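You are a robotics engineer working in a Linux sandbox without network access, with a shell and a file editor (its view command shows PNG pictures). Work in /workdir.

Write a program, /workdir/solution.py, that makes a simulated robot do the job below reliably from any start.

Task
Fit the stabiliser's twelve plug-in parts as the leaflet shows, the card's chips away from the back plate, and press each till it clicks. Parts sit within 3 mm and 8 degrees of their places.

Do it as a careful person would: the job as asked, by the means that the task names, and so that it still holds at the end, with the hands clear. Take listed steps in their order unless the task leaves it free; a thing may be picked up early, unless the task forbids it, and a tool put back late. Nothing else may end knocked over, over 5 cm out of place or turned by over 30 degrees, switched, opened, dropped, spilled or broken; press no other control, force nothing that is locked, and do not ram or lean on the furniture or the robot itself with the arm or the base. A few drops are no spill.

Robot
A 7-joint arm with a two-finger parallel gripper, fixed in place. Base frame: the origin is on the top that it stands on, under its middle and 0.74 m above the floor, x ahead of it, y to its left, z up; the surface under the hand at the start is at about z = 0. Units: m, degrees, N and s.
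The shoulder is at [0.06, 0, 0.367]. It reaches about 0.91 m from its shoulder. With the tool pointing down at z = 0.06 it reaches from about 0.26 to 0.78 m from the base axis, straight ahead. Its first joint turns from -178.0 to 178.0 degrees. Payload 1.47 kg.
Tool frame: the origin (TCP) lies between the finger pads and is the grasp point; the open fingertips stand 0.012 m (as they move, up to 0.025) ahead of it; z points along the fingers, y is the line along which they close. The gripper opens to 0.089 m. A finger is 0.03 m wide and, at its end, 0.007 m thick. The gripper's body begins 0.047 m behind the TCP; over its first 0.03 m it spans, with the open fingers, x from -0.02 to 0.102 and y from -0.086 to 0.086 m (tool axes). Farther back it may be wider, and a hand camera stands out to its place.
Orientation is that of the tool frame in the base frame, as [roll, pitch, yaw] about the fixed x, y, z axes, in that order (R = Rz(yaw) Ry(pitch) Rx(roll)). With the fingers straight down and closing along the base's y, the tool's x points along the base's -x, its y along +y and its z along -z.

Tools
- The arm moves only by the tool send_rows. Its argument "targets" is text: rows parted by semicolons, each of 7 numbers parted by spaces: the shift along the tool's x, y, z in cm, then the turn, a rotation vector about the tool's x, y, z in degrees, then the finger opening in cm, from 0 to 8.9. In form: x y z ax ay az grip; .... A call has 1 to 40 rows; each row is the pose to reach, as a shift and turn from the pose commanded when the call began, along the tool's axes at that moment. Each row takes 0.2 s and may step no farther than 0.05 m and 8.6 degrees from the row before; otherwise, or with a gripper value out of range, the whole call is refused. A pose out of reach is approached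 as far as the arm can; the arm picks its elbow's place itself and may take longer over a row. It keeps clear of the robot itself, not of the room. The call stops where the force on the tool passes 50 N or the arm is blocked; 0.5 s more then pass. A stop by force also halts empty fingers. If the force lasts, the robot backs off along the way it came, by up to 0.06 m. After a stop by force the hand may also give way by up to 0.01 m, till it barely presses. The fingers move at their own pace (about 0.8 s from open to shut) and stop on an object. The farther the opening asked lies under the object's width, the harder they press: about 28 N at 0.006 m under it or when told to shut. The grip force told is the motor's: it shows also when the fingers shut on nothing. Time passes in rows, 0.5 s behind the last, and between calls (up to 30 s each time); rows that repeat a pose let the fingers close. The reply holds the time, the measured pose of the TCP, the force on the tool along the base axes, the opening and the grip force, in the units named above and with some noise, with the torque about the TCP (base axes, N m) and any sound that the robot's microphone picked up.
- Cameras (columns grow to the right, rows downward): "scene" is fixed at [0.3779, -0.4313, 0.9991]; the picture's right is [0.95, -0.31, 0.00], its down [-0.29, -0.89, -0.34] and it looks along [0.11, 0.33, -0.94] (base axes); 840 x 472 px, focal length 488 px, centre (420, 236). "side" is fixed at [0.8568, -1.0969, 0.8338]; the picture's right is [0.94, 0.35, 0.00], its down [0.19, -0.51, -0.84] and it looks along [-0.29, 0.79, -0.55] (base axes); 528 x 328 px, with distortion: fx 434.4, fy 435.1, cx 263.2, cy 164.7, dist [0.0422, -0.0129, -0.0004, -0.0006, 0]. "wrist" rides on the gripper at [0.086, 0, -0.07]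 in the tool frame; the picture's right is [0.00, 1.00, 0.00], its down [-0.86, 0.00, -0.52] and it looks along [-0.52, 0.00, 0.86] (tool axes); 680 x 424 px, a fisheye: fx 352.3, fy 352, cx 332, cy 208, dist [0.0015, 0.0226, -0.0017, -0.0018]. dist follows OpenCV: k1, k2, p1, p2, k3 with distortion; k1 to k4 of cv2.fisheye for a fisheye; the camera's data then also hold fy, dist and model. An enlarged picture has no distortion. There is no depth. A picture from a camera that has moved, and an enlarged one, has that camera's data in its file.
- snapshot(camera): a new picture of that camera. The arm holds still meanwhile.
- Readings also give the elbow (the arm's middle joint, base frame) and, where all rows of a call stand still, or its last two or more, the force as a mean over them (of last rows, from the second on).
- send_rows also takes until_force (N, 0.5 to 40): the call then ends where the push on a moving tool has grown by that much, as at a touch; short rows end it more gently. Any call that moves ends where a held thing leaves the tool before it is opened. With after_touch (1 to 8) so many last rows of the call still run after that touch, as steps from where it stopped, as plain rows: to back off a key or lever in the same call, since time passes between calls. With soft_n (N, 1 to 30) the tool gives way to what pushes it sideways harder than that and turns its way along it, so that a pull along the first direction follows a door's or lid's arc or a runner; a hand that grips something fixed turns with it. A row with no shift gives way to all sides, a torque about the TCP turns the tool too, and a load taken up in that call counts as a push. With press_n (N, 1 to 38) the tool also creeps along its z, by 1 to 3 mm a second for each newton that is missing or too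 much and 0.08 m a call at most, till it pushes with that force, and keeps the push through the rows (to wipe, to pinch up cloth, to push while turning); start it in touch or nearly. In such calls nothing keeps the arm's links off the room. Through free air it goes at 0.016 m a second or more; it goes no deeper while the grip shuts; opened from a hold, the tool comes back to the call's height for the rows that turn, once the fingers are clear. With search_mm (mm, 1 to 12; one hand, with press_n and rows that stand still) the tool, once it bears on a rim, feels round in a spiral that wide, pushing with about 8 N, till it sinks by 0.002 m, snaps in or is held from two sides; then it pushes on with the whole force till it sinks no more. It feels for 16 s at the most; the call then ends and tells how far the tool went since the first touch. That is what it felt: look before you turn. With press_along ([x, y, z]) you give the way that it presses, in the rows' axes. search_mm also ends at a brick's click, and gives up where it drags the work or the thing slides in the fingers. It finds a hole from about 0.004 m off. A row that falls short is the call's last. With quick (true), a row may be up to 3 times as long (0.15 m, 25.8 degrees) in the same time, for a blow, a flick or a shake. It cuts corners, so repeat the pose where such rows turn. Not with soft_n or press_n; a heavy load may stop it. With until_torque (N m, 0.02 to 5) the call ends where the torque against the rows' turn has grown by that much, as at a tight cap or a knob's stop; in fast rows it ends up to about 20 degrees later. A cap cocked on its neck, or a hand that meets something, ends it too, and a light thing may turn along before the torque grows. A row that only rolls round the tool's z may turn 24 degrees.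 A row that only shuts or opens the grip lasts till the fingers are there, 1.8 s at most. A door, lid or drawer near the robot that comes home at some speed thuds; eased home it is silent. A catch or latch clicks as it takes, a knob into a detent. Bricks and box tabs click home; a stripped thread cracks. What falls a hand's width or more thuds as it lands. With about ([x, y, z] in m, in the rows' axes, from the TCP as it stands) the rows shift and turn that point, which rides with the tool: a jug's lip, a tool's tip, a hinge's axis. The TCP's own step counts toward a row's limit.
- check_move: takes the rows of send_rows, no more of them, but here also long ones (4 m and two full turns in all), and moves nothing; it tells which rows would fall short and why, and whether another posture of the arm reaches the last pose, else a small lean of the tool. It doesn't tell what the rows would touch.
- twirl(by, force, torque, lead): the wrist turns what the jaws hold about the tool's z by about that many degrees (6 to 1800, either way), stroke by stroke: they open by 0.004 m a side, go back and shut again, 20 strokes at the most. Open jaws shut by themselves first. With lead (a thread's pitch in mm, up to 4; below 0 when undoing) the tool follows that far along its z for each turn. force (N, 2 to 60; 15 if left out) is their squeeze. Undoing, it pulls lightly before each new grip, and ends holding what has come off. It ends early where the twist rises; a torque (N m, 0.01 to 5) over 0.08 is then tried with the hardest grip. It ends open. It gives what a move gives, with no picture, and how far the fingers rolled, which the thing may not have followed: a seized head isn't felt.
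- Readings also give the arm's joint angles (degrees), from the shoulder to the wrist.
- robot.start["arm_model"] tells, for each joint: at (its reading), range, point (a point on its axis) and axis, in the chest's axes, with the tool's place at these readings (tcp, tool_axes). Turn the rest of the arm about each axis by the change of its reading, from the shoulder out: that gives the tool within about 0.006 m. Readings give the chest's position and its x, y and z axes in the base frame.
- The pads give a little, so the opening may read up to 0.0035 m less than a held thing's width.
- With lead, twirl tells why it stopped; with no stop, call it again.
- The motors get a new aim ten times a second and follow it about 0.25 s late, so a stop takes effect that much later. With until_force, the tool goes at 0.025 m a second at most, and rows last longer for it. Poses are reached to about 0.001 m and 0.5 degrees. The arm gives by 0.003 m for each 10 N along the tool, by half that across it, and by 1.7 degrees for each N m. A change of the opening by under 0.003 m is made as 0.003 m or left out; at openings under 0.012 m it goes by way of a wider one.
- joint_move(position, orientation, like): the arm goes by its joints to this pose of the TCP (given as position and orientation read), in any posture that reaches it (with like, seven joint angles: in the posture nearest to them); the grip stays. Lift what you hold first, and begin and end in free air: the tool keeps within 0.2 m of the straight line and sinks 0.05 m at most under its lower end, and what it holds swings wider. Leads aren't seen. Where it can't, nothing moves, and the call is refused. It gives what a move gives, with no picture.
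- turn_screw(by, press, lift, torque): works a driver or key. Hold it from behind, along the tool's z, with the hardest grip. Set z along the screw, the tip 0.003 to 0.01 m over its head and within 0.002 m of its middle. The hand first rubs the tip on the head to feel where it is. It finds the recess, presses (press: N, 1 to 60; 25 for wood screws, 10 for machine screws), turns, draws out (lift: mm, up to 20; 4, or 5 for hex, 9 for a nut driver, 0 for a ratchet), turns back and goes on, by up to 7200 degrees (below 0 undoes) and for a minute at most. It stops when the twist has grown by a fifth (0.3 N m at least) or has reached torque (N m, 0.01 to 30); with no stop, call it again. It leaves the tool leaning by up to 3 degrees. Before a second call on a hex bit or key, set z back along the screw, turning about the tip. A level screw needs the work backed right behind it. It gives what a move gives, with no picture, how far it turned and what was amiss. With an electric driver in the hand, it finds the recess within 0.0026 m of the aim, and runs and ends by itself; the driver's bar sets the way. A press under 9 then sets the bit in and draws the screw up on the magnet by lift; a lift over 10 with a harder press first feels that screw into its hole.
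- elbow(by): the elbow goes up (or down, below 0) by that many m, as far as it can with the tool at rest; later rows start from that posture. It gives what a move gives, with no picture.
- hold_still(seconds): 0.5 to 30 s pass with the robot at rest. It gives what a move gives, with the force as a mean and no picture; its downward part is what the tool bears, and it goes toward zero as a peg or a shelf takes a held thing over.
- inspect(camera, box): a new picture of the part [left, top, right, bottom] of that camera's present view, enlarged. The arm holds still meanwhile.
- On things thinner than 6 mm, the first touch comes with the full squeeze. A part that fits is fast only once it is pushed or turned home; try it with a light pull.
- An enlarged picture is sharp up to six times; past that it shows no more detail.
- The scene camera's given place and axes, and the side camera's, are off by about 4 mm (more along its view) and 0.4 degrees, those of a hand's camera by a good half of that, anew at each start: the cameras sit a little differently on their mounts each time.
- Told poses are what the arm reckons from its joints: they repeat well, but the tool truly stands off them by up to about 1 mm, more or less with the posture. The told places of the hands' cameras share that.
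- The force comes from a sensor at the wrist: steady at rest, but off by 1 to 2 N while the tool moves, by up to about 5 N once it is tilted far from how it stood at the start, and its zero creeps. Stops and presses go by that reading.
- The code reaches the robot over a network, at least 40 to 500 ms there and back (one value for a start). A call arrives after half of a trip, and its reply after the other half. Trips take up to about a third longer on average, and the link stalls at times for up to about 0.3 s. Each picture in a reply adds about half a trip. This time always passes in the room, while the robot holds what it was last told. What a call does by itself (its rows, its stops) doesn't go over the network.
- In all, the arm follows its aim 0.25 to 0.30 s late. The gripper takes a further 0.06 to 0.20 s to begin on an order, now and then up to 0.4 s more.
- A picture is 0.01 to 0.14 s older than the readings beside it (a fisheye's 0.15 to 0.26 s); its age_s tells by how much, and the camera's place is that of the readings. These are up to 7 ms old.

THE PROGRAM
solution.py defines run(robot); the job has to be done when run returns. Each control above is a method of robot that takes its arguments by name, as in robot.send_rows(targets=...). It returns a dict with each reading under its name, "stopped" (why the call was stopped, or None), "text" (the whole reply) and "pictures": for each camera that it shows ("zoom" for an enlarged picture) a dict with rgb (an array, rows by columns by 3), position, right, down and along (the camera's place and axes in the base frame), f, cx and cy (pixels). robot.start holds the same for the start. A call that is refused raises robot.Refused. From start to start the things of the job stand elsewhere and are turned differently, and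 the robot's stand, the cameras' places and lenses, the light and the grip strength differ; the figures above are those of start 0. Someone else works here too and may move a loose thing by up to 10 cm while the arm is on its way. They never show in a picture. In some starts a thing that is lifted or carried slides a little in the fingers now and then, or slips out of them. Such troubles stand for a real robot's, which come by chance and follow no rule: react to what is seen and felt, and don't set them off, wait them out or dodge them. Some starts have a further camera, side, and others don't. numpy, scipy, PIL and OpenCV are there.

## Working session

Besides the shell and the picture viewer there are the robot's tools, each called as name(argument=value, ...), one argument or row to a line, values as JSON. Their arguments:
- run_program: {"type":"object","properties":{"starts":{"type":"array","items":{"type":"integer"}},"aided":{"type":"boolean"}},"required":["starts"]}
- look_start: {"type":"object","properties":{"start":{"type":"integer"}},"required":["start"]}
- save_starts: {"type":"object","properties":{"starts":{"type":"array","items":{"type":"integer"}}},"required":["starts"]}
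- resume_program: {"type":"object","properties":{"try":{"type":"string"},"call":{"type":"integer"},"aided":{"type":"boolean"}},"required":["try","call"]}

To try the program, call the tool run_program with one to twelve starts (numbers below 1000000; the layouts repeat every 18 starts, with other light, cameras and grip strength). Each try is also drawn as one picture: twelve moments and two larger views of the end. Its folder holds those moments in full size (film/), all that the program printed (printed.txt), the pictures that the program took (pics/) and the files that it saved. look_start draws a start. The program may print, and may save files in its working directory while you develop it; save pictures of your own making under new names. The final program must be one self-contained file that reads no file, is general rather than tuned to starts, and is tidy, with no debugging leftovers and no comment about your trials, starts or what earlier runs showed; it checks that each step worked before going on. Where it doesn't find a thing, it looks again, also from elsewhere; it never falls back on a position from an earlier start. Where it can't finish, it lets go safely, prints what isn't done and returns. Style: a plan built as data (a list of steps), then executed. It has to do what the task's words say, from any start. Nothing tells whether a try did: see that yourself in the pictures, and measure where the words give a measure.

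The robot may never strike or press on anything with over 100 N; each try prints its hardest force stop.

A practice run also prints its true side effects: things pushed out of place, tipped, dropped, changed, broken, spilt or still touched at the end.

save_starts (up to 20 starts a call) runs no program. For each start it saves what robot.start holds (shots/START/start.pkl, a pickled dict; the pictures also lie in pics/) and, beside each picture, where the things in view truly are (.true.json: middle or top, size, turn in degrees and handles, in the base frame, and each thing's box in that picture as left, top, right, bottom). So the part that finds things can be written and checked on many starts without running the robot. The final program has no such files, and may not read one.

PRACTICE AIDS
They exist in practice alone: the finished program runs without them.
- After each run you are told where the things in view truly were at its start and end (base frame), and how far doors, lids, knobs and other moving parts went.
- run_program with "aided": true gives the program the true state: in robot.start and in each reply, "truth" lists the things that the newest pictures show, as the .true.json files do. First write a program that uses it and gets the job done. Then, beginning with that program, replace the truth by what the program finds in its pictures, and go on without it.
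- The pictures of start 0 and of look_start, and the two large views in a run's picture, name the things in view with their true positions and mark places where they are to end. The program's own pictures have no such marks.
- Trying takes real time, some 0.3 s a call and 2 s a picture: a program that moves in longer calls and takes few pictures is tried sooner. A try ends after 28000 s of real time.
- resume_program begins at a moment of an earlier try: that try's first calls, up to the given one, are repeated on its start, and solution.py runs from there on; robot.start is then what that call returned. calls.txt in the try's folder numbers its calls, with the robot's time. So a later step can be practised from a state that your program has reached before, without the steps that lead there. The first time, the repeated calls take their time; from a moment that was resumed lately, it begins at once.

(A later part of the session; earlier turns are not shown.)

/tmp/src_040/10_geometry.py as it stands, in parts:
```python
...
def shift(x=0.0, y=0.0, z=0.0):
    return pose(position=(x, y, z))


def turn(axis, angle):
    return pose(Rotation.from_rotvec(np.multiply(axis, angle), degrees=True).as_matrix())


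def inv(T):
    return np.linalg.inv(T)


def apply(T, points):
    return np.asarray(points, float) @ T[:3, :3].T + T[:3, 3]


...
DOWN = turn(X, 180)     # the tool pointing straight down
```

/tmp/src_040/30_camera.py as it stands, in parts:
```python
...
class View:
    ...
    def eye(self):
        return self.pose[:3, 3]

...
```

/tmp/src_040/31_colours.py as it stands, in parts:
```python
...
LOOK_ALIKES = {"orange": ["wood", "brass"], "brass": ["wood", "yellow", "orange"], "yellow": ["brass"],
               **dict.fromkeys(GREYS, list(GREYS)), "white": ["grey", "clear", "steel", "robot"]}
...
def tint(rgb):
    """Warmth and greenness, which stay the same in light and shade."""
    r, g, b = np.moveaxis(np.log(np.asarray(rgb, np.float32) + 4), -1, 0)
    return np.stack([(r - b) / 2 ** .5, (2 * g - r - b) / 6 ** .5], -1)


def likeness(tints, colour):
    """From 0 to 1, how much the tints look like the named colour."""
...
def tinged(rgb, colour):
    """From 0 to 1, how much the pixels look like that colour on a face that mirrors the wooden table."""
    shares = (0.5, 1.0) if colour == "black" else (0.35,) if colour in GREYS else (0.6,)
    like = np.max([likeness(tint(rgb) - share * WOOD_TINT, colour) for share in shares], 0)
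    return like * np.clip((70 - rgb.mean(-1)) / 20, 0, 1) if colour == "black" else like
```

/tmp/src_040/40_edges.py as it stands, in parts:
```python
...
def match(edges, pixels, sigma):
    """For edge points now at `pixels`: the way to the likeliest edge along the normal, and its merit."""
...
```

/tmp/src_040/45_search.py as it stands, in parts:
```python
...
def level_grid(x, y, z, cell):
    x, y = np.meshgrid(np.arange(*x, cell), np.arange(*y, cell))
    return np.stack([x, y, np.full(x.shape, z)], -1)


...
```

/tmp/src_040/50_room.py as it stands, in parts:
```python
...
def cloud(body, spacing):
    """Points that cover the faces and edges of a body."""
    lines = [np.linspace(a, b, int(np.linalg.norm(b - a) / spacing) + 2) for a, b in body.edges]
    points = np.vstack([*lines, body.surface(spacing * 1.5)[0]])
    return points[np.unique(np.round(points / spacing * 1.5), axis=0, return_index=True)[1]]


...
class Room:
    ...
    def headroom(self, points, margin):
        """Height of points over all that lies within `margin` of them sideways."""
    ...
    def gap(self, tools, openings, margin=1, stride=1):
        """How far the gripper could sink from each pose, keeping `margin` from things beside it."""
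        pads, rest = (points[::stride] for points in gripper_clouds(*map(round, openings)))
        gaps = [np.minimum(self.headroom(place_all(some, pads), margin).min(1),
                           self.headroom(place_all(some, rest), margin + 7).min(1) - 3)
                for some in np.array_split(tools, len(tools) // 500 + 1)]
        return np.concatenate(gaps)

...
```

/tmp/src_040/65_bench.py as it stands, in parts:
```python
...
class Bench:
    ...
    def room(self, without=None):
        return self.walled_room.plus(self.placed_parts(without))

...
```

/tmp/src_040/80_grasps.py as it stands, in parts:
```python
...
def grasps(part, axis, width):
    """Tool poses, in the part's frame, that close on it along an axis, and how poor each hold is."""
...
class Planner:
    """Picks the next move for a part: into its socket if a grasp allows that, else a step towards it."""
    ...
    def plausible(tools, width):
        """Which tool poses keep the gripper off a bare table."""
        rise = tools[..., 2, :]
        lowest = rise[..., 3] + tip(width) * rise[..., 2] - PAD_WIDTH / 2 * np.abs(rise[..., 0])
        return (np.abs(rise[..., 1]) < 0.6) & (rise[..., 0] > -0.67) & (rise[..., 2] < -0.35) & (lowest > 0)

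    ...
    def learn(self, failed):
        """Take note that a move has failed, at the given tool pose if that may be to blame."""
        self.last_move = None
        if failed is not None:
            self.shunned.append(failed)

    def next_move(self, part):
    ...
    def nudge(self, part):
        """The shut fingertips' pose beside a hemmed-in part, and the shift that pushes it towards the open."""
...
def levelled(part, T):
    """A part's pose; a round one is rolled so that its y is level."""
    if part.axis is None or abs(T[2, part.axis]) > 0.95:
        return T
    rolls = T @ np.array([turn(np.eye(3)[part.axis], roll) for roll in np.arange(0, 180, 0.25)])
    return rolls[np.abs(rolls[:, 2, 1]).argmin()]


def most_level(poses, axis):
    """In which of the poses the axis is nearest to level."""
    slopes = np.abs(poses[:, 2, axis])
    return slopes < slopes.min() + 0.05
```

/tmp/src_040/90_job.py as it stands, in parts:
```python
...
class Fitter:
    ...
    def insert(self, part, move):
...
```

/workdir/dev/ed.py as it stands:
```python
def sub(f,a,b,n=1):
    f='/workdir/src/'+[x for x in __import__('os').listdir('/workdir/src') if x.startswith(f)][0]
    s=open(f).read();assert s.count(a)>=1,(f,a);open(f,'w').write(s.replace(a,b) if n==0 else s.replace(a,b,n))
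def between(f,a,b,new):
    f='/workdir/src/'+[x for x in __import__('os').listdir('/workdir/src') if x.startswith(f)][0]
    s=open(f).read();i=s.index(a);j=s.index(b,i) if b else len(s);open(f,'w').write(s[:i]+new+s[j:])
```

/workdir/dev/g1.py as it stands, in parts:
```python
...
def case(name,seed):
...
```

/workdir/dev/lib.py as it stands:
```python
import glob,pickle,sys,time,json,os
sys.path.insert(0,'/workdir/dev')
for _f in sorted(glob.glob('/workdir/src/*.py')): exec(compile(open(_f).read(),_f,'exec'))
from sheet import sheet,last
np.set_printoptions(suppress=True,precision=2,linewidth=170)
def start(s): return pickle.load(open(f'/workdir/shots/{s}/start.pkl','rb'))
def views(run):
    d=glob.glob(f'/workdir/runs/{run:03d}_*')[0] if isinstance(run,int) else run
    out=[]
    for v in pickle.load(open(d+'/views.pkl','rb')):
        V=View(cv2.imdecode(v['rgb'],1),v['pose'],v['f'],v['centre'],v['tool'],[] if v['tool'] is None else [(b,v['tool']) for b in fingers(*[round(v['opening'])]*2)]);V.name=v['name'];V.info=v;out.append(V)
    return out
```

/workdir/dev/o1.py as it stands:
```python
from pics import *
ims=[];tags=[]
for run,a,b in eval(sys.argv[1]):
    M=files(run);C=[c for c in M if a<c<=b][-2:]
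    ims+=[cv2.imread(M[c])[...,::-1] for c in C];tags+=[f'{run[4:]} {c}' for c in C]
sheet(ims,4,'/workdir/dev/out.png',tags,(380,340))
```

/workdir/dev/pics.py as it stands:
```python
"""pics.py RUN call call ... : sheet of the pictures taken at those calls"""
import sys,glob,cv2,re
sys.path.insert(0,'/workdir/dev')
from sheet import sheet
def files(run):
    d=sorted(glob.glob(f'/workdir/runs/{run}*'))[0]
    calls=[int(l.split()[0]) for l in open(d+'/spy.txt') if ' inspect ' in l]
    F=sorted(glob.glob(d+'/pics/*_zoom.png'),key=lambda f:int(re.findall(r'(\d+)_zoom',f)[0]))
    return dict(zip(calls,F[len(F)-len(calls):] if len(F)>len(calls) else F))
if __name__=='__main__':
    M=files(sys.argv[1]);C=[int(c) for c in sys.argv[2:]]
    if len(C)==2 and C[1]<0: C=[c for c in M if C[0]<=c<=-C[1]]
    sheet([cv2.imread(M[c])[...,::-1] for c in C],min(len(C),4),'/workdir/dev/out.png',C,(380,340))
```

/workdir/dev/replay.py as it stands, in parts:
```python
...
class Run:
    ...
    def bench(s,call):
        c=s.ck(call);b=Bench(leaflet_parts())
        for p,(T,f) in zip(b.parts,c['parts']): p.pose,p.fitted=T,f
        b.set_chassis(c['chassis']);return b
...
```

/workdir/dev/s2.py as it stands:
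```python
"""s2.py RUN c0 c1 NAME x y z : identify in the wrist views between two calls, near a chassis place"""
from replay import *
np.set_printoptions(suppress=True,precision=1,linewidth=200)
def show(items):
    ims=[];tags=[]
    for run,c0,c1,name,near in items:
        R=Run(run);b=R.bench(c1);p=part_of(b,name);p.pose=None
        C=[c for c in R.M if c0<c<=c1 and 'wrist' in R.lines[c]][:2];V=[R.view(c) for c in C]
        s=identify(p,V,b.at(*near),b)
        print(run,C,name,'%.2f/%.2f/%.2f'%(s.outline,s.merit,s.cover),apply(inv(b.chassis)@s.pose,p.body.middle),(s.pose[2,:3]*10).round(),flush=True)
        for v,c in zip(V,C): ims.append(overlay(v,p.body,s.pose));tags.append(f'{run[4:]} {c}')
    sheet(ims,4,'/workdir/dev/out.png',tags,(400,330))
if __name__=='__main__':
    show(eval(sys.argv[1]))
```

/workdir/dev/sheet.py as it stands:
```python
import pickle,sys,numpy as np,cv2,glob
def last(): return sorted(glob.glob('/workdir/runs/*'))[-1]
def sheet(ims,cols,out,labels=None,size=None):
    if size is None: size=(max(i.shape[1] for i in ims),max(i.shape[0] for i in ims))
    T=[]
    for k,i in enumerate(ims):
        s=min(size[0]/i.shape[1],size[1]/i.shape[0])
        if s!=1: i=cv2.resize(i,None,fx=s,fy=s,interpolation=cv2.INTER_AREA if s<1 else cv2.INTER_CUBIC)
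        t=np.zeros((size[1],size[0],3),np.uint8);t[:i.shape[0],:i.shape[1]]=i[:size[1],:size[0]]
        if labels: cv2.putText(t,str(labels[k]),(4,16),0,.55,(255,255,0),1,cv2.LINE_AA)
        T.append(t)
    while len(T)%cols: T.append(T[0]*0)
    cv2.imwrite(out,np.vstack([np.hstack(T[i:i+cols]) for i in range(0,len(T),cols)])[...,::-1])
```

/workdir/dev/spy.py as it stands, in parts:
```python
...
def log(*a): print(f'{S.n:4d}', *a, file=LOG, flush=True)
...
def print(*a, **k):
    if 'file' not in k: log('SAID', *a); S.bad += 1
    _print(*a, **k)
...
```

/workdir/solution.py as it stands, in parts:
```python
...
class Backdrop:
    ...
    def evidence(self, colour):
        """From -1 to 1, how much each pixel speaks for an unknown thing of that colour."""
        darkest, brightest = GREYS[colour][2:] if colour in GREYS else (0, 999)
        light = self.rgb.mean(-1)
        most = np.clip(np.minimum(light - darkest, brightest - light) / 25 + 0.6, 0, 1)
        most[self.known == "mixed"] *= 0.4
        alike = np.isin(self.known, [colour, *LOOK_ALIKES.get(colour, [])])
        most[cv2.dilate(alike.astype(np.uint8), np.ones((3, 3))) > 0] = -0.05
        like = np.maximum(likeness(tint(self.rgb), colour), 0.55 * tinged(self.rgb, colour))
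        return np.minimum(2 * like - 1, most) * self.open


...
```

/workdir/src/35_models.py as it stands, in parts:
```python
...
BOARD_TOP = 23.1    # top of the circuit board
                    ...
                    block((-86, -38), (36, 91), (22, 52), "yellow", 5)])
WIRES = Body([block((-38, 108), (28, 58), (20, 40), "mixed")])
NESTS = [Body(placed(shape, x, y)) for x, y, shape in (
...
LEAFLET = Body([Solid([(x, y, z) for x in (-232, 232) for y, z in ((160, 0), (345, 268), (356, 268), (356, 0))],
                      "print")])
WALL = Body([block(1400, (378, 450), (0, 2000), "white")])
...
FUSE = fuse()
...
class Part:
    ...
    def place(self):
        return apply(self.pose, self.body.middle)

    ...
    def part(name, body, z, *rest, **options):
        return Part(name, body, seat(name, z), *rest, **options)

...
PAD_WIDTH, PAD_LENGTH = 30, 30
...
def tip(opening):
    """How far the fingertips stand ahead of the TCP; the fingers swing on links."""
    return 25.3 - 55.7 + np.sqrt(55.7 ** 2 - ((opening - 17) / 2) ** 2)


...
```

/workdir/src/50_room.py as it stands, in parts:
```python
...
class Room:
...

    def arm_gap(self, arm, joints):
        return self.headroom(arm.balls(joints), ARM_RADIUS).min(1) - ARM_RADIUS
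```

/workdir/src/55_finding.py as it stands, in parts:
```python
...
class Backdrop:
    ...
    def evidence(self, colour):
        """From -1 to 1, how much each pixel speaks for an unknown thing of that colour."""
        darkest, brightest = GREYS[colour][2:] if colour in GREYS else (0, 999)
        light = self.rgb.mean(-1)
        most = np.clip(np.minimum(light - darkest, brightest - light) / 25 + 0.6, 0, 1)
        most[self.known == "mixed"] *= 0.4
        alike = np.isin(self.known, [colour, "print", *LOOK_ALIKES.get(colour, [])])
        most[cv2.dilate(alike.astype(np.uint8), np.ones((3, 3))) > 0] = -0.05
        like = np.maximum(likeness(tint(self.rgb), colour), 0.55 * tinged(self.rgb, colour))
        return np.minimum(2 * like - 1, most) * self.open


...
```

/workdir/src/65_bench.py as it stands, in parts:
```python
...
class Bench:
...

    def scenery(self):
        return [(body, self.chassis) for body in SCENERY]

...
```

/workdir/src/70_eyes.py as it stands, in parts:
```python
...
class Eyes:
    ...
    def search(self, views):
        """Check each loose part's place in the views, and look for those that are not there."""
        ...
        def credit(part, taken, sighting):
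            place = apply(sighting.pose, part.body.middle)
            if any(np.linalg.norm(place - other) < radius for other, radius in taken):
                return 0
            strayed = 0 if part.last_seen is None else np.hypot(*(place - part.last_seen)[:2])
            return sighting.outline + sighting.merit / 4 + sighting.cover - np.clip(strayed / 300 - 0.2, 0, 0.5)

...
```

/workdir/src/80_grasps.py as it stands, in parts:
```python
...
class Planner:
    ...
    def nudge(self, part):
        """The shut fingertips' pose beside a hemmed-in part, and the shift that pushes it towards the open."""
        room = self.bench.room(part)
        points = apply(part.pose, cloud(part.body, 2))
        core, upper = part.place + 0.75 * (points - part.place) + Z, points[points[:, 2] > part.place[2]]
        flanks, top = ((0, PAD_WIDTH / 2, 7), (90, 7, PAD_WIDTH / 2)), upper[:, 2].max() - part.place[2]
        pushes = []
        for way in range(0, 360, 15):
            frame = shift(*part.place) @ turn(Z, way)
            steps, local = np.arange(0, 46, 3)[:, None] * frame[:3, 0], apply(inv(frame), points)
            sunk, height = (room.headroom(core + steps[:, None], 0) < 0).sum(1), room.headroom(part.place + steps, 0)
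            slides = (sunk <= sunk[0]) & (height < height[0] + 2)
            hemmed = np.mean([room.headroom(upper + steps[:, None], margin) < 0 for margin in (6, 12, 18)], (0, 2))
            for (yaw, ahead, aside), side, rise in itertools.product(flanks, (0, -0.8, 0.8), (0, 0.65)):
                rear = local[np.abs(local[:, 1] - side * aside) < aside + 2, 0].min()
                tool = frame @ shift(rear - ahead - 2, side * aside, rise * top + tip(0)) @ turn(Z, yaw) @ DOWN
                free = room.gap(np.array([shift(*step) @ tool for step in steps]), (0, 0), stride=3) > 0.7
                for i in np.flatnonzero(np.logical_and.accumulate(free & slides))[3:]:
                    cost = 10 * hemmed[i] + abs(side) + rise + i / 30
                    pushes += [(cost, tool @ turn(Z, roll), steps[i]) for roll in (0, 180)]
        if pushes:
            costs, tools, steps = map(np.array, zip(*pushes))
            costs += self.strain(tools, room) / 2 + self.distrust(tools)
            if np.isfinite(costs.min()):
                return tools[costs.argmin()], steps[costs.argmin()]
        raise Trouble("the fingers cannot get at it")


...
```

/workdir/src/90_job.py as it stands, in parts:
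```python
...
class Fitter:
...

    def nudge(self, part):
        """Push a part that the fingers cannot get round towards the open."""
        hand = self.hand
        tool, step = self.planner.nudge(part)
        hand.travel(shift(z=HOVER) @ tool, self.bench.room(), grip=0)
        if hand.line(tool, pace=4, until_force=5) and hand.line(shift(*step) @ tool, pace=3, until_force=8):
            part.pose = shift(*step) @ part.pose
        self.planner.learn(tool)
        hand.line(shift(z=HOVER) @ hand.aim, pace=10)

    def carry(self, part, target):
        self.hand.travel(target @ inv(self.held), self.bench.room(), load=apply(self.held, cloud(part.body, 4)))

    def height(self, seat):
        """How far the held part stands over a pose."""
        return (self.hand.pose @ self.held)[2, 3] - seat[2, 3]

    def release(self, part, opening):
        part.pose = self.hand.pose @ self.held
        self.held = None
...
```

```bash
cd /workdir && python3 - <<'E'
import sys;sys.path.insert(0,'/workdir/dev')
from ed import *
sub('55','''        like = np.maximum(likeness(tint(self.rgb), colour), 0.55 * tinged(self.rgb, colour))
''','''        glare = np.clip((light - 150) / 25, 0, 1) * (1 - likeness(tint(self.rgb), "wood"))     # it hides any colour
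        like = np.max([likeness(tint(self.rgb), colour), 0.55 * tinged(self.rgb, colour), 0.48 * glare], 0)
''')
E
cd dev; timeout 500 python3 -u s2.py "[('040_start2',524,530,'green link block',(121,-290,11)),('040_start2',612,618,'green link block',(121,-290,11)),('036_start117',148,155,'orange relay',(0,-290,19)),('036_start117',148,155,'black relay',(0,-290,19)),('040_start2',524,530,'grey link block',(121,-290,11)),('035_start62',350,356,'green link block',(0,-250,11)),('035_start50',597,603,'pilot lamp',(81,-290,12)),('034_start47',124,130,'orange relay',(40,-290,19))]"; (timeout 550 python3 -u r2.py 0 2 '036*' '040*' > /tmp/r0.txt 2>&1 & timeout 550 python3 -u r2.py 1 2 '036*' '040*' > /tmp/r1.txt 2>&1; wait); cat /tmp/r0.txt /tmp/r1.txt | cut -c1-170
```

```text
040_start2 [527, 530] green link block 0.80/0.99/0.13 [ 121.8 -289.7   12.2] [-0. -0. 10.]
040_start2 [615, 618] green link block 0.86/1.04/0.20 [ 121.9 -290.1   11.8] [ 0. -0. 10.]
036_start117 [152, 155] orange relay 0.90/1.10/0.20 [  -0.1 -290.2   18.9] [-0. -0. 10.]
036_start117 [152, 155] black relay 0.30/0.39/-0.87 [  -0.6 -290.1   24.1] [ -0.   0. -10.]
040_start2 [527, 530] grey link block 0.35/0.42/-0.82 [ 119.7 -292.5    7.3] [-10.   0.  -0.]
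035_start62 [353, 356] green link block 0.90/1.10/0.17 [   0.3 -250.2   12. ] [-0. -0. 10.]
035_start50 [600, 603] pilot lamp 0.92/1.12/0.37 [  81.2 -290.4   11.9] [ 0.  0. 10.]
034_start47 [127, 130] orange relay 0.93/1.11/0.09 [  40.1 -289.4   19.1] [ 0.  0. 10.]
036_start108 [50, 54] blue relay 0.73/0.85/0.68 [-10   0   0] [-10   0   0] err [-0. -0.  1.] was 0.78/0.91/0.58
036_start108 [382, 385] green link block 0.77/0.88/0.76 [ 0 10  0] [  0 -10   0] err [-0.   0.   0.4] was 0.78/0.89/0.70
036_start117 [182, 187] black relay 0.67/0.55/0.30 [10  0  1] [ 9  0 -5] err [-0.1  0.4 -4.6] was 0.86/0.93/0.69
040_start0 [308, 311] black relay 0.73/0.84/0.43 [ 1  0 10] [ 0  0 10] err [ 0.1 -0.7  0.2] was 0.69/0.86/0.21
040_start2 [356, 359] front fuse 0.63/0.94/0.74 [ 1 -1 10] [-2 -3  9] err [0.8 1.4 3.2] was 0.66/1.24/0.79
040_start2 [731, 734] grey link block 0.33/0.43/0.36 [-3  6  8] [ 0  0 10] err [-0.9  1.7 -7.1] was 0.94/1.11/0.81
040_start2 [819, 822] heat sink 0.24/0.51/-0.17 [-10   1   0] [ 0  0 10] err [ -9.2  -4.1 -21.8] was 0.59/1.21/0.61
040_start5 [227, 230] black relay 0.66/0.79/0.56 [9 0 4] [9 0 4] err [ 1.  -1.3 -0.8] was 0.61/0.74/0.52
040_start7 [293, 296] black relay 0.57/0.70/0.41 [ 0 10  0] [-8  6  0] err [ 2.6  3.7 -0.9] was 0.75/0.89/0.45
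n 201 doubtful 9 time 1.5569758521976755
036_start110 [287, 290] fuse cover 0.71/0.88/0.96 [ 0  0 10] [ 0  0 10] err [ 0.3  0.2 -0.8] was 0.64/0.83/0.92
040_start10 [340, 343] black relay 0.60/0.59/0.34 [-10   1   1] [-9  1  4] err [-0.3 -1.8 -3.7] was 0.85/1.01/0.59
040_start10 [590, 593] front fuse 0.65/0.99/0.22 [8 6 0] [ 7  6 -4] err [-2.7  0.6  5.2] was 0.63/1.13/0.22
040_start6 [576, 579] grey link block 0.42/0.54/0.63 [ 1 -3 10] [ 0  0 10] err [-0.1  2.6  0.6] was 0.85/1.02/0.29
040_start6 [690, 693] heat sink 0.77/1.14/0.82 [ -1 -10   2] [  1 -10  -2] err [ 0.8 -1.2 -0.8] was 0.76/1.14/0.75
040_start8 [204, 207] black relay 0.67/0.77/0.13 [-1  0 10] [ 1  0 10] err [ 0.4 -0.3  0.3] was 0.66/0.84/0.13
040_start8 [595, 598] grey link block 0.86/0.84/0.29 [ 0  2 10] [ 0  2 10] err [-0.2  0.3  0.2] was 0.86/0.92/0.23
n 209 doubtful 7 time 1.455927348022826
```

```bash
cd /workdir/dev; grep -h -A1 "^ 7[23][0-9] GREY\|^ 81[0-9] HEAT" ../runs/040_start2/log.txt | cut -c1-150;  grep -h "study" ../runs/040_start6/log.txt | awk '$1==579' | cut -c1-150; grep -h "study" ../runs/040_start2/log.txt | awk '$1==734||$1==822' | cut -c1-150; python3 o1.py "[('040_start2',728,734),('040_start2',816,822),('040_start6',573,579),('036_start117',179,187)]"
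```

```text
 728 GREY LINK BLOCK real 932
 734  study True ['0.94/1.12/0.86', '0.94/1.11/0.81'] at [ 122.6 -290.5   35.1] up [ 0  0 10] truth-est [-0.2  0.1 -0.2]
--
 816 HEAT SINK real 994
 822  study True ['0.67/1.30/0.74', '0.59/1.21/0.61'] at [ 121.4 -290.4   34.9] up [ 0  0 10] truth-est [ 0. -0.  1.]
 734  study True ['0.94/1.12/0.86', '0.94/1.11/0.81'] at [ 122.6 -290.5   35.1] up [ 0  0 10] truth-est [-0.2  0.1 -0.2]
 822  study True ['0.67/1.30/0.74', '0.59/1.21/0.61'] at [ 121.4 -290.4   34.9] up [ 0  0 10] truth-est [ 0. -0.  1.]
```

View /workdir/dev/out.png

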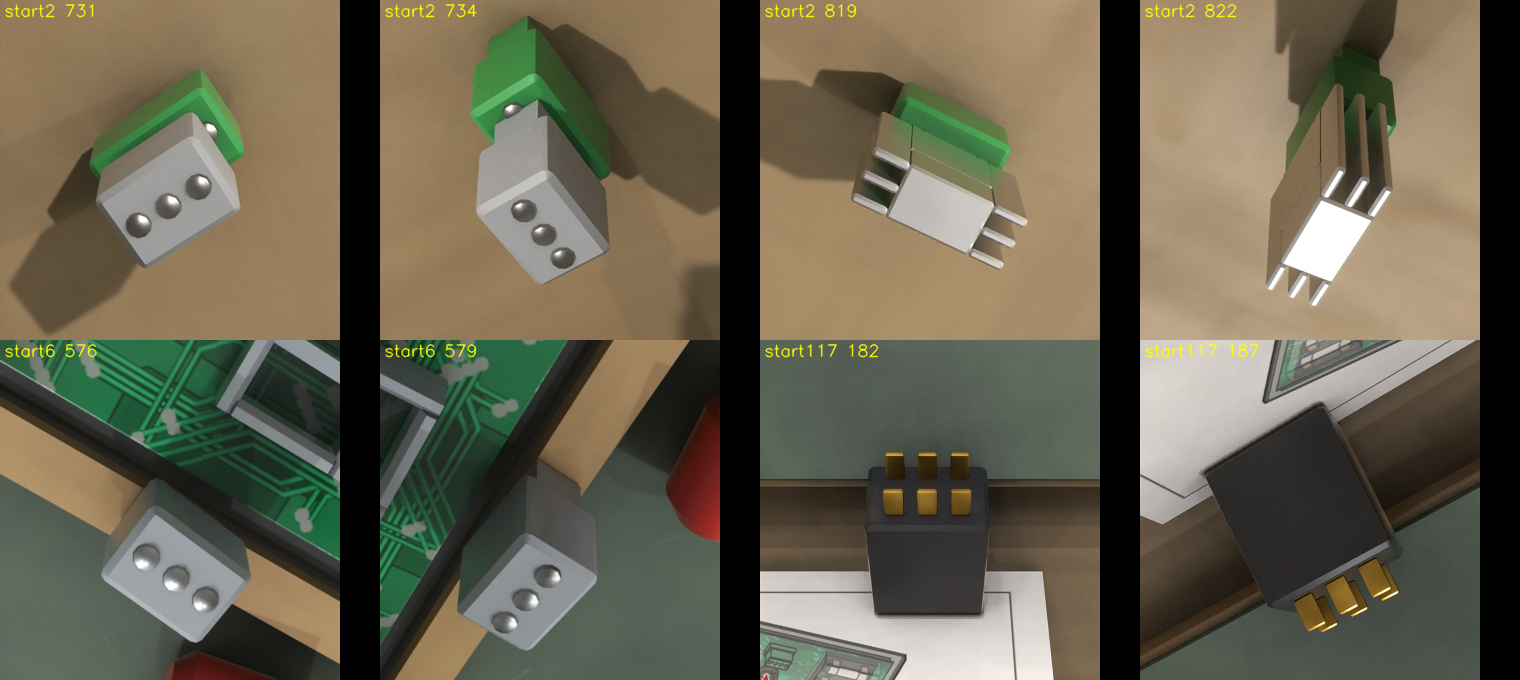

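```bash
cd /workdir/dev; sed -i "s#glob.glob('/workdir/src/\*.py')#glob.glob(os.environ.get('SRC','/workdir/src')+'/*.py')#" lib.py; awk '$1>=170 && $1<=215' ../runs/036_start117/log.txt | cut -c1-170; for s in /tmp/src_037 /tmp/src_040 /workdir/src; do SRC=$s python3 s2.py "[('036_start117',179,187,'black relay',$(awk '$1==187' ../runs/036_start117/log.txt | grep study | sed 's/.*at \[ *\([^]]*\)\].*/(\1)/; s/  */,/g; s/,)/)/'))]"; done
```

```text
 171  in hand [ 0.  -0.2  0. ] 
 172  socket [-0.1 -0.  -0.4 -0.  -0.  -0.1]
 175    *  F=[0.6, 0.3, 0.8] w=20.9/25.6 snap sank [-0.0014, -0.0004, -0.0051]
 175  release; off seat [ 0.3  0.5 -0.4] [0.6 0.3 0.8]
 179  seated True 0.96 [ 0.2  0.6 -0.   0.  -2.2 -0.2] 
 179 BLACK RELAY real 256
 187  study True ['0.44/0.57/0.47', '0.86/0.93/0.69'] at [-179.4  146.9   18.8] up [ 9  0 -5] 
 187  move lying cost 12.3 w 28 16 16 lean 7 -20 tip [-0.9 -0.  22.8]
 191  glance 0.89 [ 0.2 -0.4 -0.2]
 196  picked 28.1 26N
 201  release; at [ -11.2 -312.7  -15. ] [-0.6 -0.4  0.1]
 203 BLACK RELAY real 290
 209  study True ['0.84/0.97/0.79', '0.83/0.97/0.69'] at [   0.5 -290.    10.2] up [-10   0   0] 
 209  move upright cost 6.4 w 28 16 16 lean -30 60 tip [ 0.   0.  22.5]
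 213  glance 0.91 [-0.1 -0.7 -0.4]
036_start117 [182, 187] black relay 0.86/0.93/0.70 [-179.4  146.9   18.7] [ 9.  0. -5.]
036_start117 [182, 187] black relay 0.79/0.83/0.62 [-179.4  146.9   17.7] [-9. -0. -4.]
036_start117 [182, 187] black relay 0.68/0.56/0.30 [-179.4  146.2   14.8] [-10.   0.  -0.]
```

```bash
cd /workdir && python3 - <<'E'
import sys;sys.path.insert(0,'/workdir/dev')
from ed import *
sub('55','[colour, "print", *LOOK_ALIKES.get(colour, [])]','[colour, *LOOK_ALIKES.get(colour, [])]')
sub('35','''                      "print")])''','''                      "mixed")])''')
sub('65','''    def scenery(self):''','''    def on_leaflet(self, point):
        """Whether the point lies over the leaflet: nothing stays on its slope, but it has pictures of the parts."""
        x, y, _ = apply(inv(self.chassis), point)
        return abs(x) < LEAFLET.high[0] and y > LEAFLET.low[1] + 5

    def scenery(self):''')
sub('70','if any(np.linalg.norm(place - other) < radius for other, radius in taken):','if bench.on_leaflet(place) or any(np.linalg.norm(place - other) < radius for other, radius in taken):')
E
grep -n "self.low\|self.high" src/32_solids.py; cd dev;  python3 s2.py "[('036_start117',179,187,'black relay',(-179,147,19))]"; cat s1.py
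```

```text
61:        self.low, self.high = self.points.min(0), self.points.max(0)
62:        self.middle = (self.low + self.high) / 2
64:        self.area = np.sort(self.high - self.low)[1:].prod()    # of its broadest side
036_start117 [182, 187] black relay 0.75/0.78/0.72 [-179.4  146.7   17.7] [-9. -0. -4.]
"""s1.py RUN... : replay the first survey after each drop or slip; compare with where the part truly was"""
from replay import *
np.set_printoptions(suppress=True,precision=0,linewidth=200)
def cases(runs):
  for d in sorted(x for r in runs for x in glob.glob(f'/workdir/runs/{r}')):
    run=os.path.basename(d);R=Run(run);L=open(d+'/log.txt').read().split('\n')
    for i,l in enumerate(L):
        m=re.match(r' *(\d+) SAID (.*): (drop|it slipped)',l)
        if not m: continue
        c0,name=int(m.group(1)),m.group(2)
        c1=next(int(x.split()[0]) for x in L[i:] if ' survey' in x)
        st=next(x for x in L[i:] if ' study ' in x)
        g=[np.array(x.split(),float) for x in re.findall(r'\[([-\d. ]*)\]',st)]
        b=R.bench(c1);p=part_of(b,name);p.pose=None
        truth=apply(b.chassis,g[0])+(g[2] if len(g)>2 else 0)
        k=c0
        while ' p=[' not in R.lines[k]: k-=1
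        tcp=np.array(re.search(r' p=\[([^\]]*)\]',R.lines[k]).group(1).split(),float)
        V=[R.view(c) for c in R.M if c0<c<=c1 and 'scene' in R.lines[c]][-6:]
        yield run,c0,b,p,V,truth,tcp,R,'True' in st
if __name__=='__main__':
  for run,c0,b,p,V,truth,tcp,R,ok in cases(sys.argv[1:]):
    e=Eyes(None,b);t=time.time();S=[]
    _id=identify
    def identify2(*a):
        s=_id(*a);S.append(s);return s
    Eyes.search.__globals__['identify']=identify2
    p.last_seen=tcp
    e.search(V);Eyes.search.__globals__['identify']=_id
    err=np.linalg.norm((p.place-truth)[:2]) if p.pose is not None else -1
    print(run[4:],c0,p.name,apply(inv(b.chassis),truth),'flew %.0f'%np.linalg.norm((truth-tcp)[:2]),'ERR %.0f'%err,' '.join('%.0f:%.2f/%.2f/%.2f'%(np.linalg.norm((apply(s.pose,p.body.middle)-truth)[:2]),s.outline,s.merit,s.cover) for s in S) if not 0<=err<8 else '',flush=True)
```

```bash
cd /workdir; awk '/PILOT LAMP/{f=1} f' runs/039_start6/log.txt | grep "nudge\|study\|DROP" | cut -c1-170 | sed 's/\[.0\.[^]]*\]//' | head -24; echo; awk '/PILOT LAMP/{f=1} f' runs/039_start10/log.txt | grep "nudge\|study\|DROP\|move" | cut -c1-170 | sed 's/\[.0\.[^]]*\]//' | head -30
```

```text
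 780  study True  at [  61.6 -121.6   19. ] up [ 0 10  0] truth-est [-0.5  1.  -0.1]
 803  study True  at [  -1.  -291.     7.7] up [10  0  0] truth-est [-0.7  0.7 -0. ]
 825  study True  at [  -1.1 -290.7   12.2] up [ 0  0 10] truth-est [-0.8  0.1  0.5]
 833  DROP [ -7.4 -57.2  62.1]
 855  study True  at [-22.9 -47.7  31.1] up [ 0 10  0] truth-est [-0.7  0.1 -0.2]
 855  nudge [  6.1 -55.4  36.3] [-8.7  2.3 -0. ]
 865  study True  at [-22.9 -47.4  31.1] up [ 0 10  0] truth-est [-0.7  0.4 -0.2]
 865  nudge [-17.5 -27.   36.3] [-2.3 -8.7 -0. ]
 876  study True  at [-22.2 -47.9  31.1] up [ 0 10  0] truth-est [-1.   1.  -0.2]
 876  nudge [ -1.3 -47.8  36.3] [-9. -0. -0.]
 887  study True  at [-22.2 -47.9  31.1] up [ 0 10  0] truth-est [-1.   0.9 -0.2]
 887  nudge [ -1.4 -47.9  36.3] [-9. -0. -0.]
 899  study True  at [-22.2 -47.9  31.1] up [ 0 10  0] truth-est [-1.   1.  -0.2]
 899  nudge [  6.6 -47.8  36.3] [-9. -0. -0.]
 913  study True  at [-23.7 -47.1  31.1] up [ 0 10  0] truth-est [-0.5  0.7 -0.2]
 913  nudge [-23.7 -25.   36.3] 
 925  study True  at [-23.8 -48.5  31.1] up [ 0 10  0] truth-est [-0.6  0.4 -0.2]
 925  nudge [ -9.8 -24.1  36.3] [-4.5 -7.8 -0. ]
 939  study True  at [-26.9 -50.3  31.1] up [ 0 10  0] truth-est [-0.7  0.5 -0.2]
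 939  nudge [-26.8 -80.4  36.3] 
 950  study True  at [-26.9 -50.3  31.1] up [ 0 10  0] truth-est [-0.8  0.6 -0.2]
 950  nudge [-26.8 -80.3  36.3] 
 963  study True  at [-27.3 -50.5  31.1] up [ 0 10  0] truth-est [-1.1  0.4 -0.2]
 963  nudge [-27.2 -80.5  36.3] 

 978  study True  at [285.9 -83.   19. ] up [ 0 10  0] truth-est [ 0.2 -0.4 -0.2]
 978  move lying cost 13.3 w 16 16 16 lean -5 -5 tip [-3.  -0.  15.5]
1000  study True  at [  41.9 -245.4    7.8] up [ 0 10  0] truth-est [ 0.   0.3 -0. ]
1000  move upright cost 8.2 w 16 16 16 lean 55 -35 tip [-7.7  0.  12.3]
1022  study True  at [  40.6 -250.    12.3] up [ 0  0 10] truth-est [-0.7 -0.2  0.5]
1022  move seat cost 1.0 w 16 16 16 lean 0 0 tip 
1032  DROP [ -3.7 -56.   62.1]
1054  study True  at [ 16.  -19.   31.1] up [ 0 10  0] truth-est [ 0.  -0.1 -0.2]
1054  nudge [ 46.4 -16.7  31.1] [-8.7 -2.3  0. ]
1066  study True  at [  9.  -19.9  31.1] up [ 0 10  0] truth-est [ 0.1 -0.2 -0.2]
1066  nudge [-13.1 -31.9  36.3] [39. -0. -0.]
1078  study True  at [ 20.2 -19.1  31.1] up [ 0 10  0] truth-est [-0.2 -0.1 -0.2]
1078  nudge [41.2 -6.9 36.3] [-4.5 -7.8 -0. ]
1095  study True  at [ 20.1 -19.   31.1] up [ 0 10  0] truth-est [-0.  -0.1 -0.2]
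1095  nudge [41.1 -6.8 36.3] [-4.5 -7.8 -0. ]
1110  study True  at [ 20.1 -19.3  31.1] up [ 0 10  0] truth-est [ 0.   0.2 -0.2]
1110  nudge [ 49.  -11.6  31.1] [-8.7 -2.3  0. ]
1127  study True  at [ 13.1 -21.5  31.1] up [ 0 10  0] truth-est [ 0.   0.3 -0.2]
1127  nudge [-14.  -34.5  36.3] [34.8  9.3 -0. ]
1138  study True  at [ 18.8 -19.4  31.1] up [ 0 10  0] truth-est [ 0.3  0.3 -0.2]
1138  nudge [  1.  -36.6  36.3] [26.1  7.  -0. ]
1152  study True  at [ 20.4 -18.9  31.1] up [ 0 10  0] truth-est [-0.3 -0.2 -0.2]
1152  nudge [  2.6 -36.1  36.3] [23.2  6.2 -0. ]
1167  study False  at [ 43.6 -12.7  31.1] up [ 0 10  0] truth-est [ 22.5 -29.4  -0.2]
1184  study True  at [ 66.  -42.   31.1] up [ 0 10  0] truth-est [ 0.1 -0.2 -0.2]
1184  nudge [ 37.4 -52.1  36.3] [28.6 16.5 -0. ]
1194  study True  at [ 66.1 -41.9  31.1] up [ 0 10  0] truth-est [ 0.  -0.3 -0.2]
1194  nudge [ 36.9 -49.7  36.3] 
1211  study True  at [ 90.5 -29.2  31.1] up [ 0 10  0] truth-est [-0.4 -0.  -0.2]
1211  move lying cost 18.1 w 16 6 16 lean 30 30 tip [ 2.8 -0.  -1.6]
```

```bash
cd /workdir/dev; cat > g2.py <<'E'
"""map of graspable lying poses of a part in the chassis"""
from g1 import *
name=sys.argv[1];b,p=case(name,3);room=b.room(p);P=Planner(arm,b)
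def takeable(T):
    for axis,width in (p.widths|p.shallow).items():
        tools,cost=grasps(p,axis,width);starts=levelled(p,T)@p.spins;starts=starts[most_level(starts,axis)]
        if axis==p.axis: starts=starts[:1]
        pl=(starts[:,None]@tools).reshape(-1,4,4);pl=pl[P.plausible(pl,width)]
        pl=pl[room.gap(pl,(width,width+6),1,stride=40)>.7] if len(pl) else pl
        pl=pl[room.gap(pl,(width,width+6),1,stride=7)>.7] if len(pl) else pl
        if len(pl) and (room.gap(pl[:300],(width,width+6),1)>.7).any(): return True
    return False
ims=[];t=time.time()
base=room.heights[700-135:700+135,500-110:500+45].T[::-1];S=3
for yaw in (0,45,90,135):
    im=cv2.cvtColor(cv2.resize(np.clip(base*3.5,0,255).astype('u1'),None,fx=S,fy=S,interpolation=0),cv2.COLOR_GRAY2RGB)
    for x in range(-108,112,6):
        for y in range(-86,28,6):
            T=turn(Z,yaw)@(turn(Y,-90) if p.body is not FUSE else np.eye(4));T=b.chassis@shift(*np.array([x,y,0])-apply(T,p.body.middle)*[1,1,0])@T
            T=shift(z=BOARD_TOP+.1-apply(T,cloud(p.body,2))[:,2].min())@T
            if room.headroom(apply(T,cloud(p.body,2)),0).min()<-.1: continue
            cv2.circle(im,((x+135)*S,(45-y)*S),5,(0,255,0) if takeable(T) else (255,0,0),-1)
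    ims.append(im)
cv2.imwrite('out.png',np.vstack([np.hstack(ims[:2]),np.hstack(ims[2:])])[...,::-1]);print(time.time()-t)
E
timeout 550 python3 g2.py 'pilot lamp'
```

```text
57.75308847427368
```

View /workdir/dev/out.png

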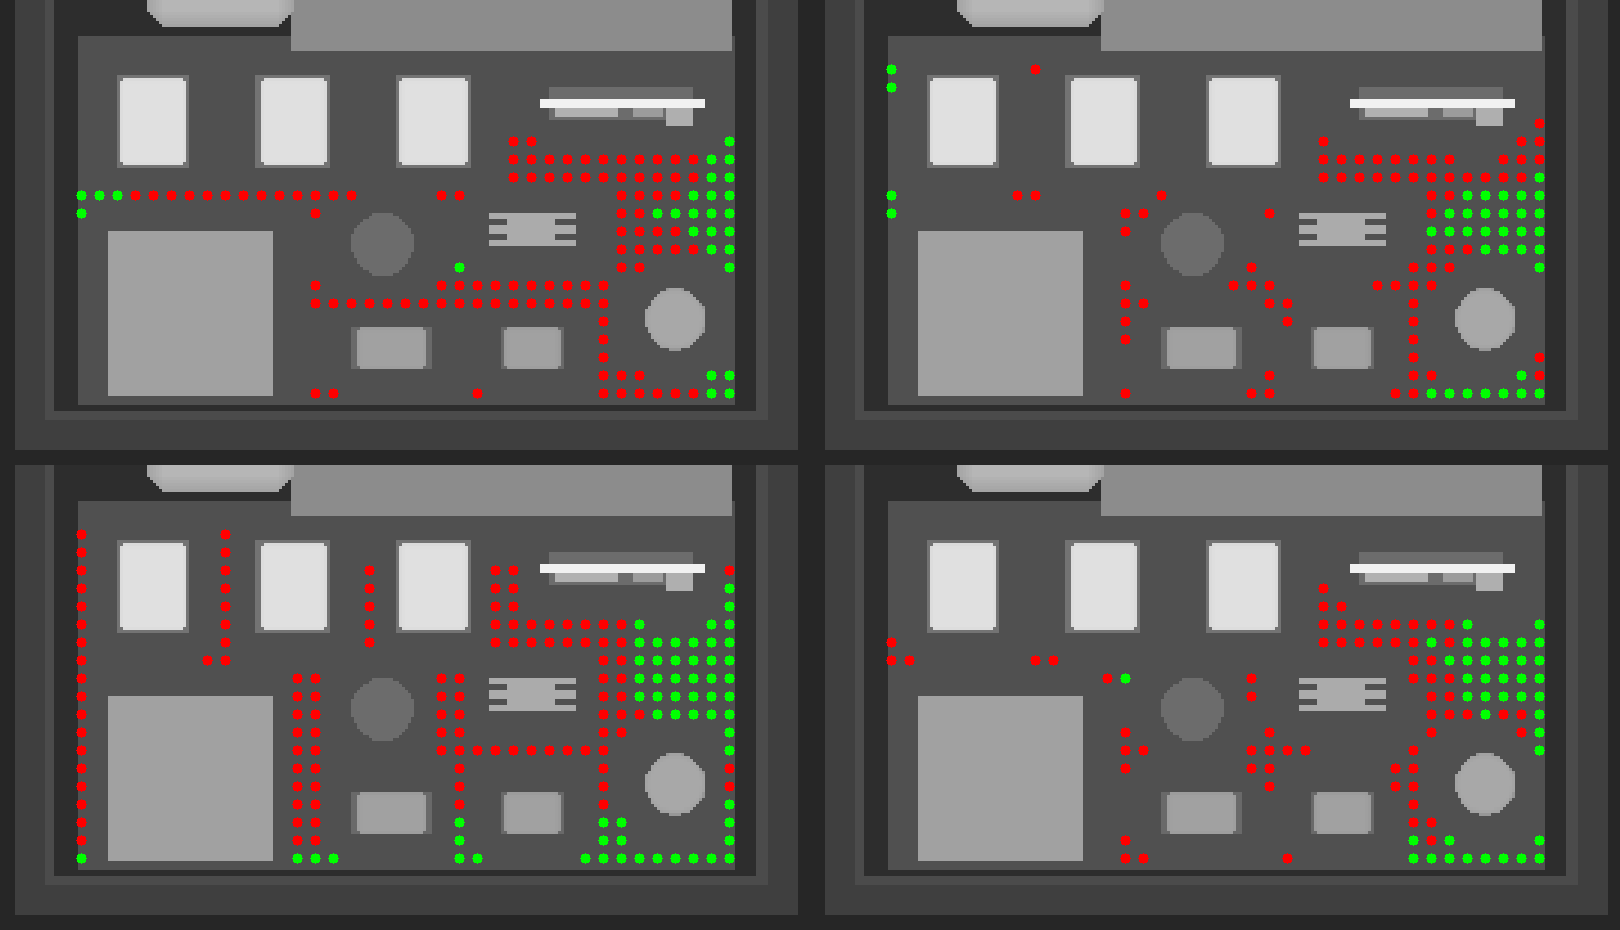

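```bash
cd /workdir; cat > dev/c4.py <<'E'
import glob,re
tot=0;runs=0;picks=0;sl={}
for d in sorted(glob.glob('/workdir/runs/0[34]*')):
    try: L=open(d+'/log.txt').read().split('\n')
    except: continue
    if sum(' picked' in l for l in L)<10: continue
    st=int(d.split('start')[-1]);runs+=1;p=sum(' picked' in l for l in L);out=[]
    for i,l in enumerate(L):
        m=re.match(r' *(\d+) SAID (.*): it slipped',l)
        if m:
            kind=[x for x in L[:i] if ' move ' in x][-1].split()[2]
            nx=[x for x in L[i:] if 'study True' in x]
            at=re.search(r'at \[(.*?)\]',nx[0]).group(1).split() if nx else None
            since=int(m.group(1))-int([x for x in L[:i] if ' picked' in x or ' glance' in x][-1].split()[0])
            out.append(f"{m.group(2)[:9]}/{kind[:2]}+{since}"+(str([round(float(a)) for a in at]) if at else ''))
    tot+=len(out);picks+=p
    if out: print(d.split('/')[-1],st%18,' '.join(out))
print(runs,'runs',picks,'picks',tot,'slips')
E
python3 dev/c4.py
```

```text
035_start60 6 green lin/up+1[72, -287, 10] grey link/up+5[280, 93, 18]
036_start115 7 black rel/up+3[12, -218, 10]
036_start118 10 blue rela/se+2[42, -252, 19] orange re/up+1[42, -292, 11]
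037_start1 1 blue rela/se+3[-44, -115, 26] orange re/se+2[-2, -114, 30] control c/ly+3[-186, -39, 22]
037_start10 10 green lin/se+2[35, -196, 11]
037_start5 5 green lin/up+1[-28, -260, 6] green lin/up+1[-122, -279, 6]
037_start7 7 rear fuse/se+2[-134, -44, 22] grey link/se+1[38, -293, 11]
039_start1 1 blue rela/up+3[-4, -252, 19] black rel/se+2[-4, -119, 26]
039_start13 13 front fus/se+5[-47, -51, 37] grey link/up+3[-1, -202, 7] heat sink/ly+1[82, -223, 5]
040_start0 0 blue rela/se+3[-73, -27, 42] heat sink/ly+3[70, -251, 5]
040_start10 10 black rel/se+3[25, -130, 22] black rel/up+2[84, -235, 14] black rel/se+2[54, -175, 16] control c/se+7[190, 54, 34] grey link/up+3[68, -253, 8]
040_start7 7 black rel/up+3[78, -227, 10] green lin/se+2[22, -248, 11] trimmer c/se+2[38, -261, 8]
40 runs 964 picks 28 slips
```

```bash
cd /workdir && grep -n "def level_grid" -A6 src/10_geometry.py && python3 - <<'E'
import sys;sys.path.insert(0,'/workdir/dev')
from ed import *
between('80','    def nudge(self, part):','        if pushes:','''    def nudge(self, part):
        """The shut fingertips' pose beside a hemmed-in part, and the shift that pushes it towards the open."""
        room = self.bench.room(part)
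        points, low = apply(part.pose, cloud(part.body, 1.5)), part.place - 3 * Z
        top, way_out = points[:, 2].max() - part.place[2], room.way_out(low)
        flanks, pushes = ((0, PAD_WIDTH / 2, 7), (90, 7, PAD_WIDTH / 2)), []
        for way in range(0, 360, 15):
            frame = shift(*part.place) @ turn(Z, way)
            steps, local = np.arange(0, 46, 3)[:, None] * frame[:3, 0], apply(inv(frame), points)
            slides = room.headroom(low + steps, 3) >= min(room.headroom(low, 3), 0)
            for (yaw, ahead, aside), side, rise in itertools.product(flanks, (0, -0.5, 0.5, -1, 1), (0, 0.65)):
                met = local[(np.abs(local[:, 1] - side * aside) < aside + 1) & (local[:, 2] > rise * top - 1), 0]
                tool = frame @ shift(met.min(initial=0) - ahead - 2, side * aside, rise * top + tip(0))
                tool = tool @ turn(Z, yaw) @ DOWN
                free = room.gap(np.array([shift(*step) @ tool for step in steps]), (0, 0), stride=3) > 0.7
                for i in np.flatnonzero(np.logical_and.accumulate(free & slides))[3:]:
                    cost = way_out(steps[i - 1]) / 10 + abs(side) + rise + i / 30
                    pushes += [(cost, tool @ turn(Z, roll), steps[i]) for roll in (0, 180)]
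''')
sub('50','''    def arm_gap(self''','''    def way_out(self, point):
        """How far it is into the open from a shift of the point, at its height; narrow places count for more."""
        grid = point + level_grid((-150, 151), (-150, 151), 0, 2)
        toll = 2 + sum(np.float32(dear) * (self.headroom(grid, margin) < 0) for margin, dear in ((3, 60), (7, 6)))
        left = np.float32(1e4) * (self.headroom(grid, 16) < 0)
        for _ in range(120):
            left = np.minimum(left, cv2.erode(left, np.ones((3, 3))) + toll)
        return lambda step: left.flat[np.linalg.norm(grid - point - step, axis=-1).argmin()]

    def arm_gap(self''')
E
cd dev; cat > n4.py <<'E'
"""kinematic nudge loop on random in-chassis poses, drawn"""
from g1 import *
name=sys.argv[1];ims=[];S=2
for seed in range(int(sys.argv[2]),int(sys.argv[3])):
    b,p=case(name,seed);P=Planner(arm,b);room=b.room(p)
    if P.next_move(p): continue
    base=room.heights[700-135:700+135,500-110:500+45].T[::-1]
    im=cv2.cvtColor(cv2.resize(np.clip(base*3.5,0,255).astype('u1'),None,fx=S,fy=S,interpolation=0),cv2.COLOR_GRAY2RGB)
    def px(q): q=apply(inv(b.chassis),q);return np.round(np.c_[(q[:,0]+135)*S,(45-q[:,1])*S]).astype(np.int32)
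    out=[];t=time.time()
    for k in range(6):
        cv2.polylines(im,[cv2.convexHull(px(apply(p.pose,p.body.points)))],True,(255,0,0) if k==0 else (255,200,0))
        try: tool,step=P.nudge(p)
        except Trouble: out.append('NONE');break
        cv2.polylines(im,[px(apply(tool,np.array([(15,7,25),(15,-7,25),(-15,-7,25),(-15,7,25)])))],True,(0,200,255))
        d=np.linalg.norm(step);p.pose=shift(*step*(d-3)/d)@p.pose;P.learn(tool);out.append(round(d))
        cv2.polylines(im,[cv2.convexHull(px(apply(p.pose,p.body.points)))],True,(255,200,0))
        if P.next_move(p): out.append('ok');break
    print(seed,out,'%.0fs'%(time.time()-t),flush=True);cv2.putText(im,f'{seed} {out}',(4,14),0,.45,(255,255,0));ims.append(im)
ims=(ims+[ims[0]*0]*9)[:9]
cv2.imwrite('out.png',np.vstack([np.hstack(ims[i:i+3]) for i in (0,3,6)])[...,::-1])
E
timeout 570 python3 -u n4.py 'pilot lamp' 0 16
```

```text
1 [30, 'ok'] 3s
2 [9, 9, 9, 9, 'NONE'] 12s
8 [18, 'ok'] 3s
9 [18, 9, 9, 9, 9, 9] 17s
10 [9, 9, 9, 'NONE'] 10s
11 [9, 9, 'ok'] 6s
14 [9, 9, 9, 9, 9, 9] 17s
```

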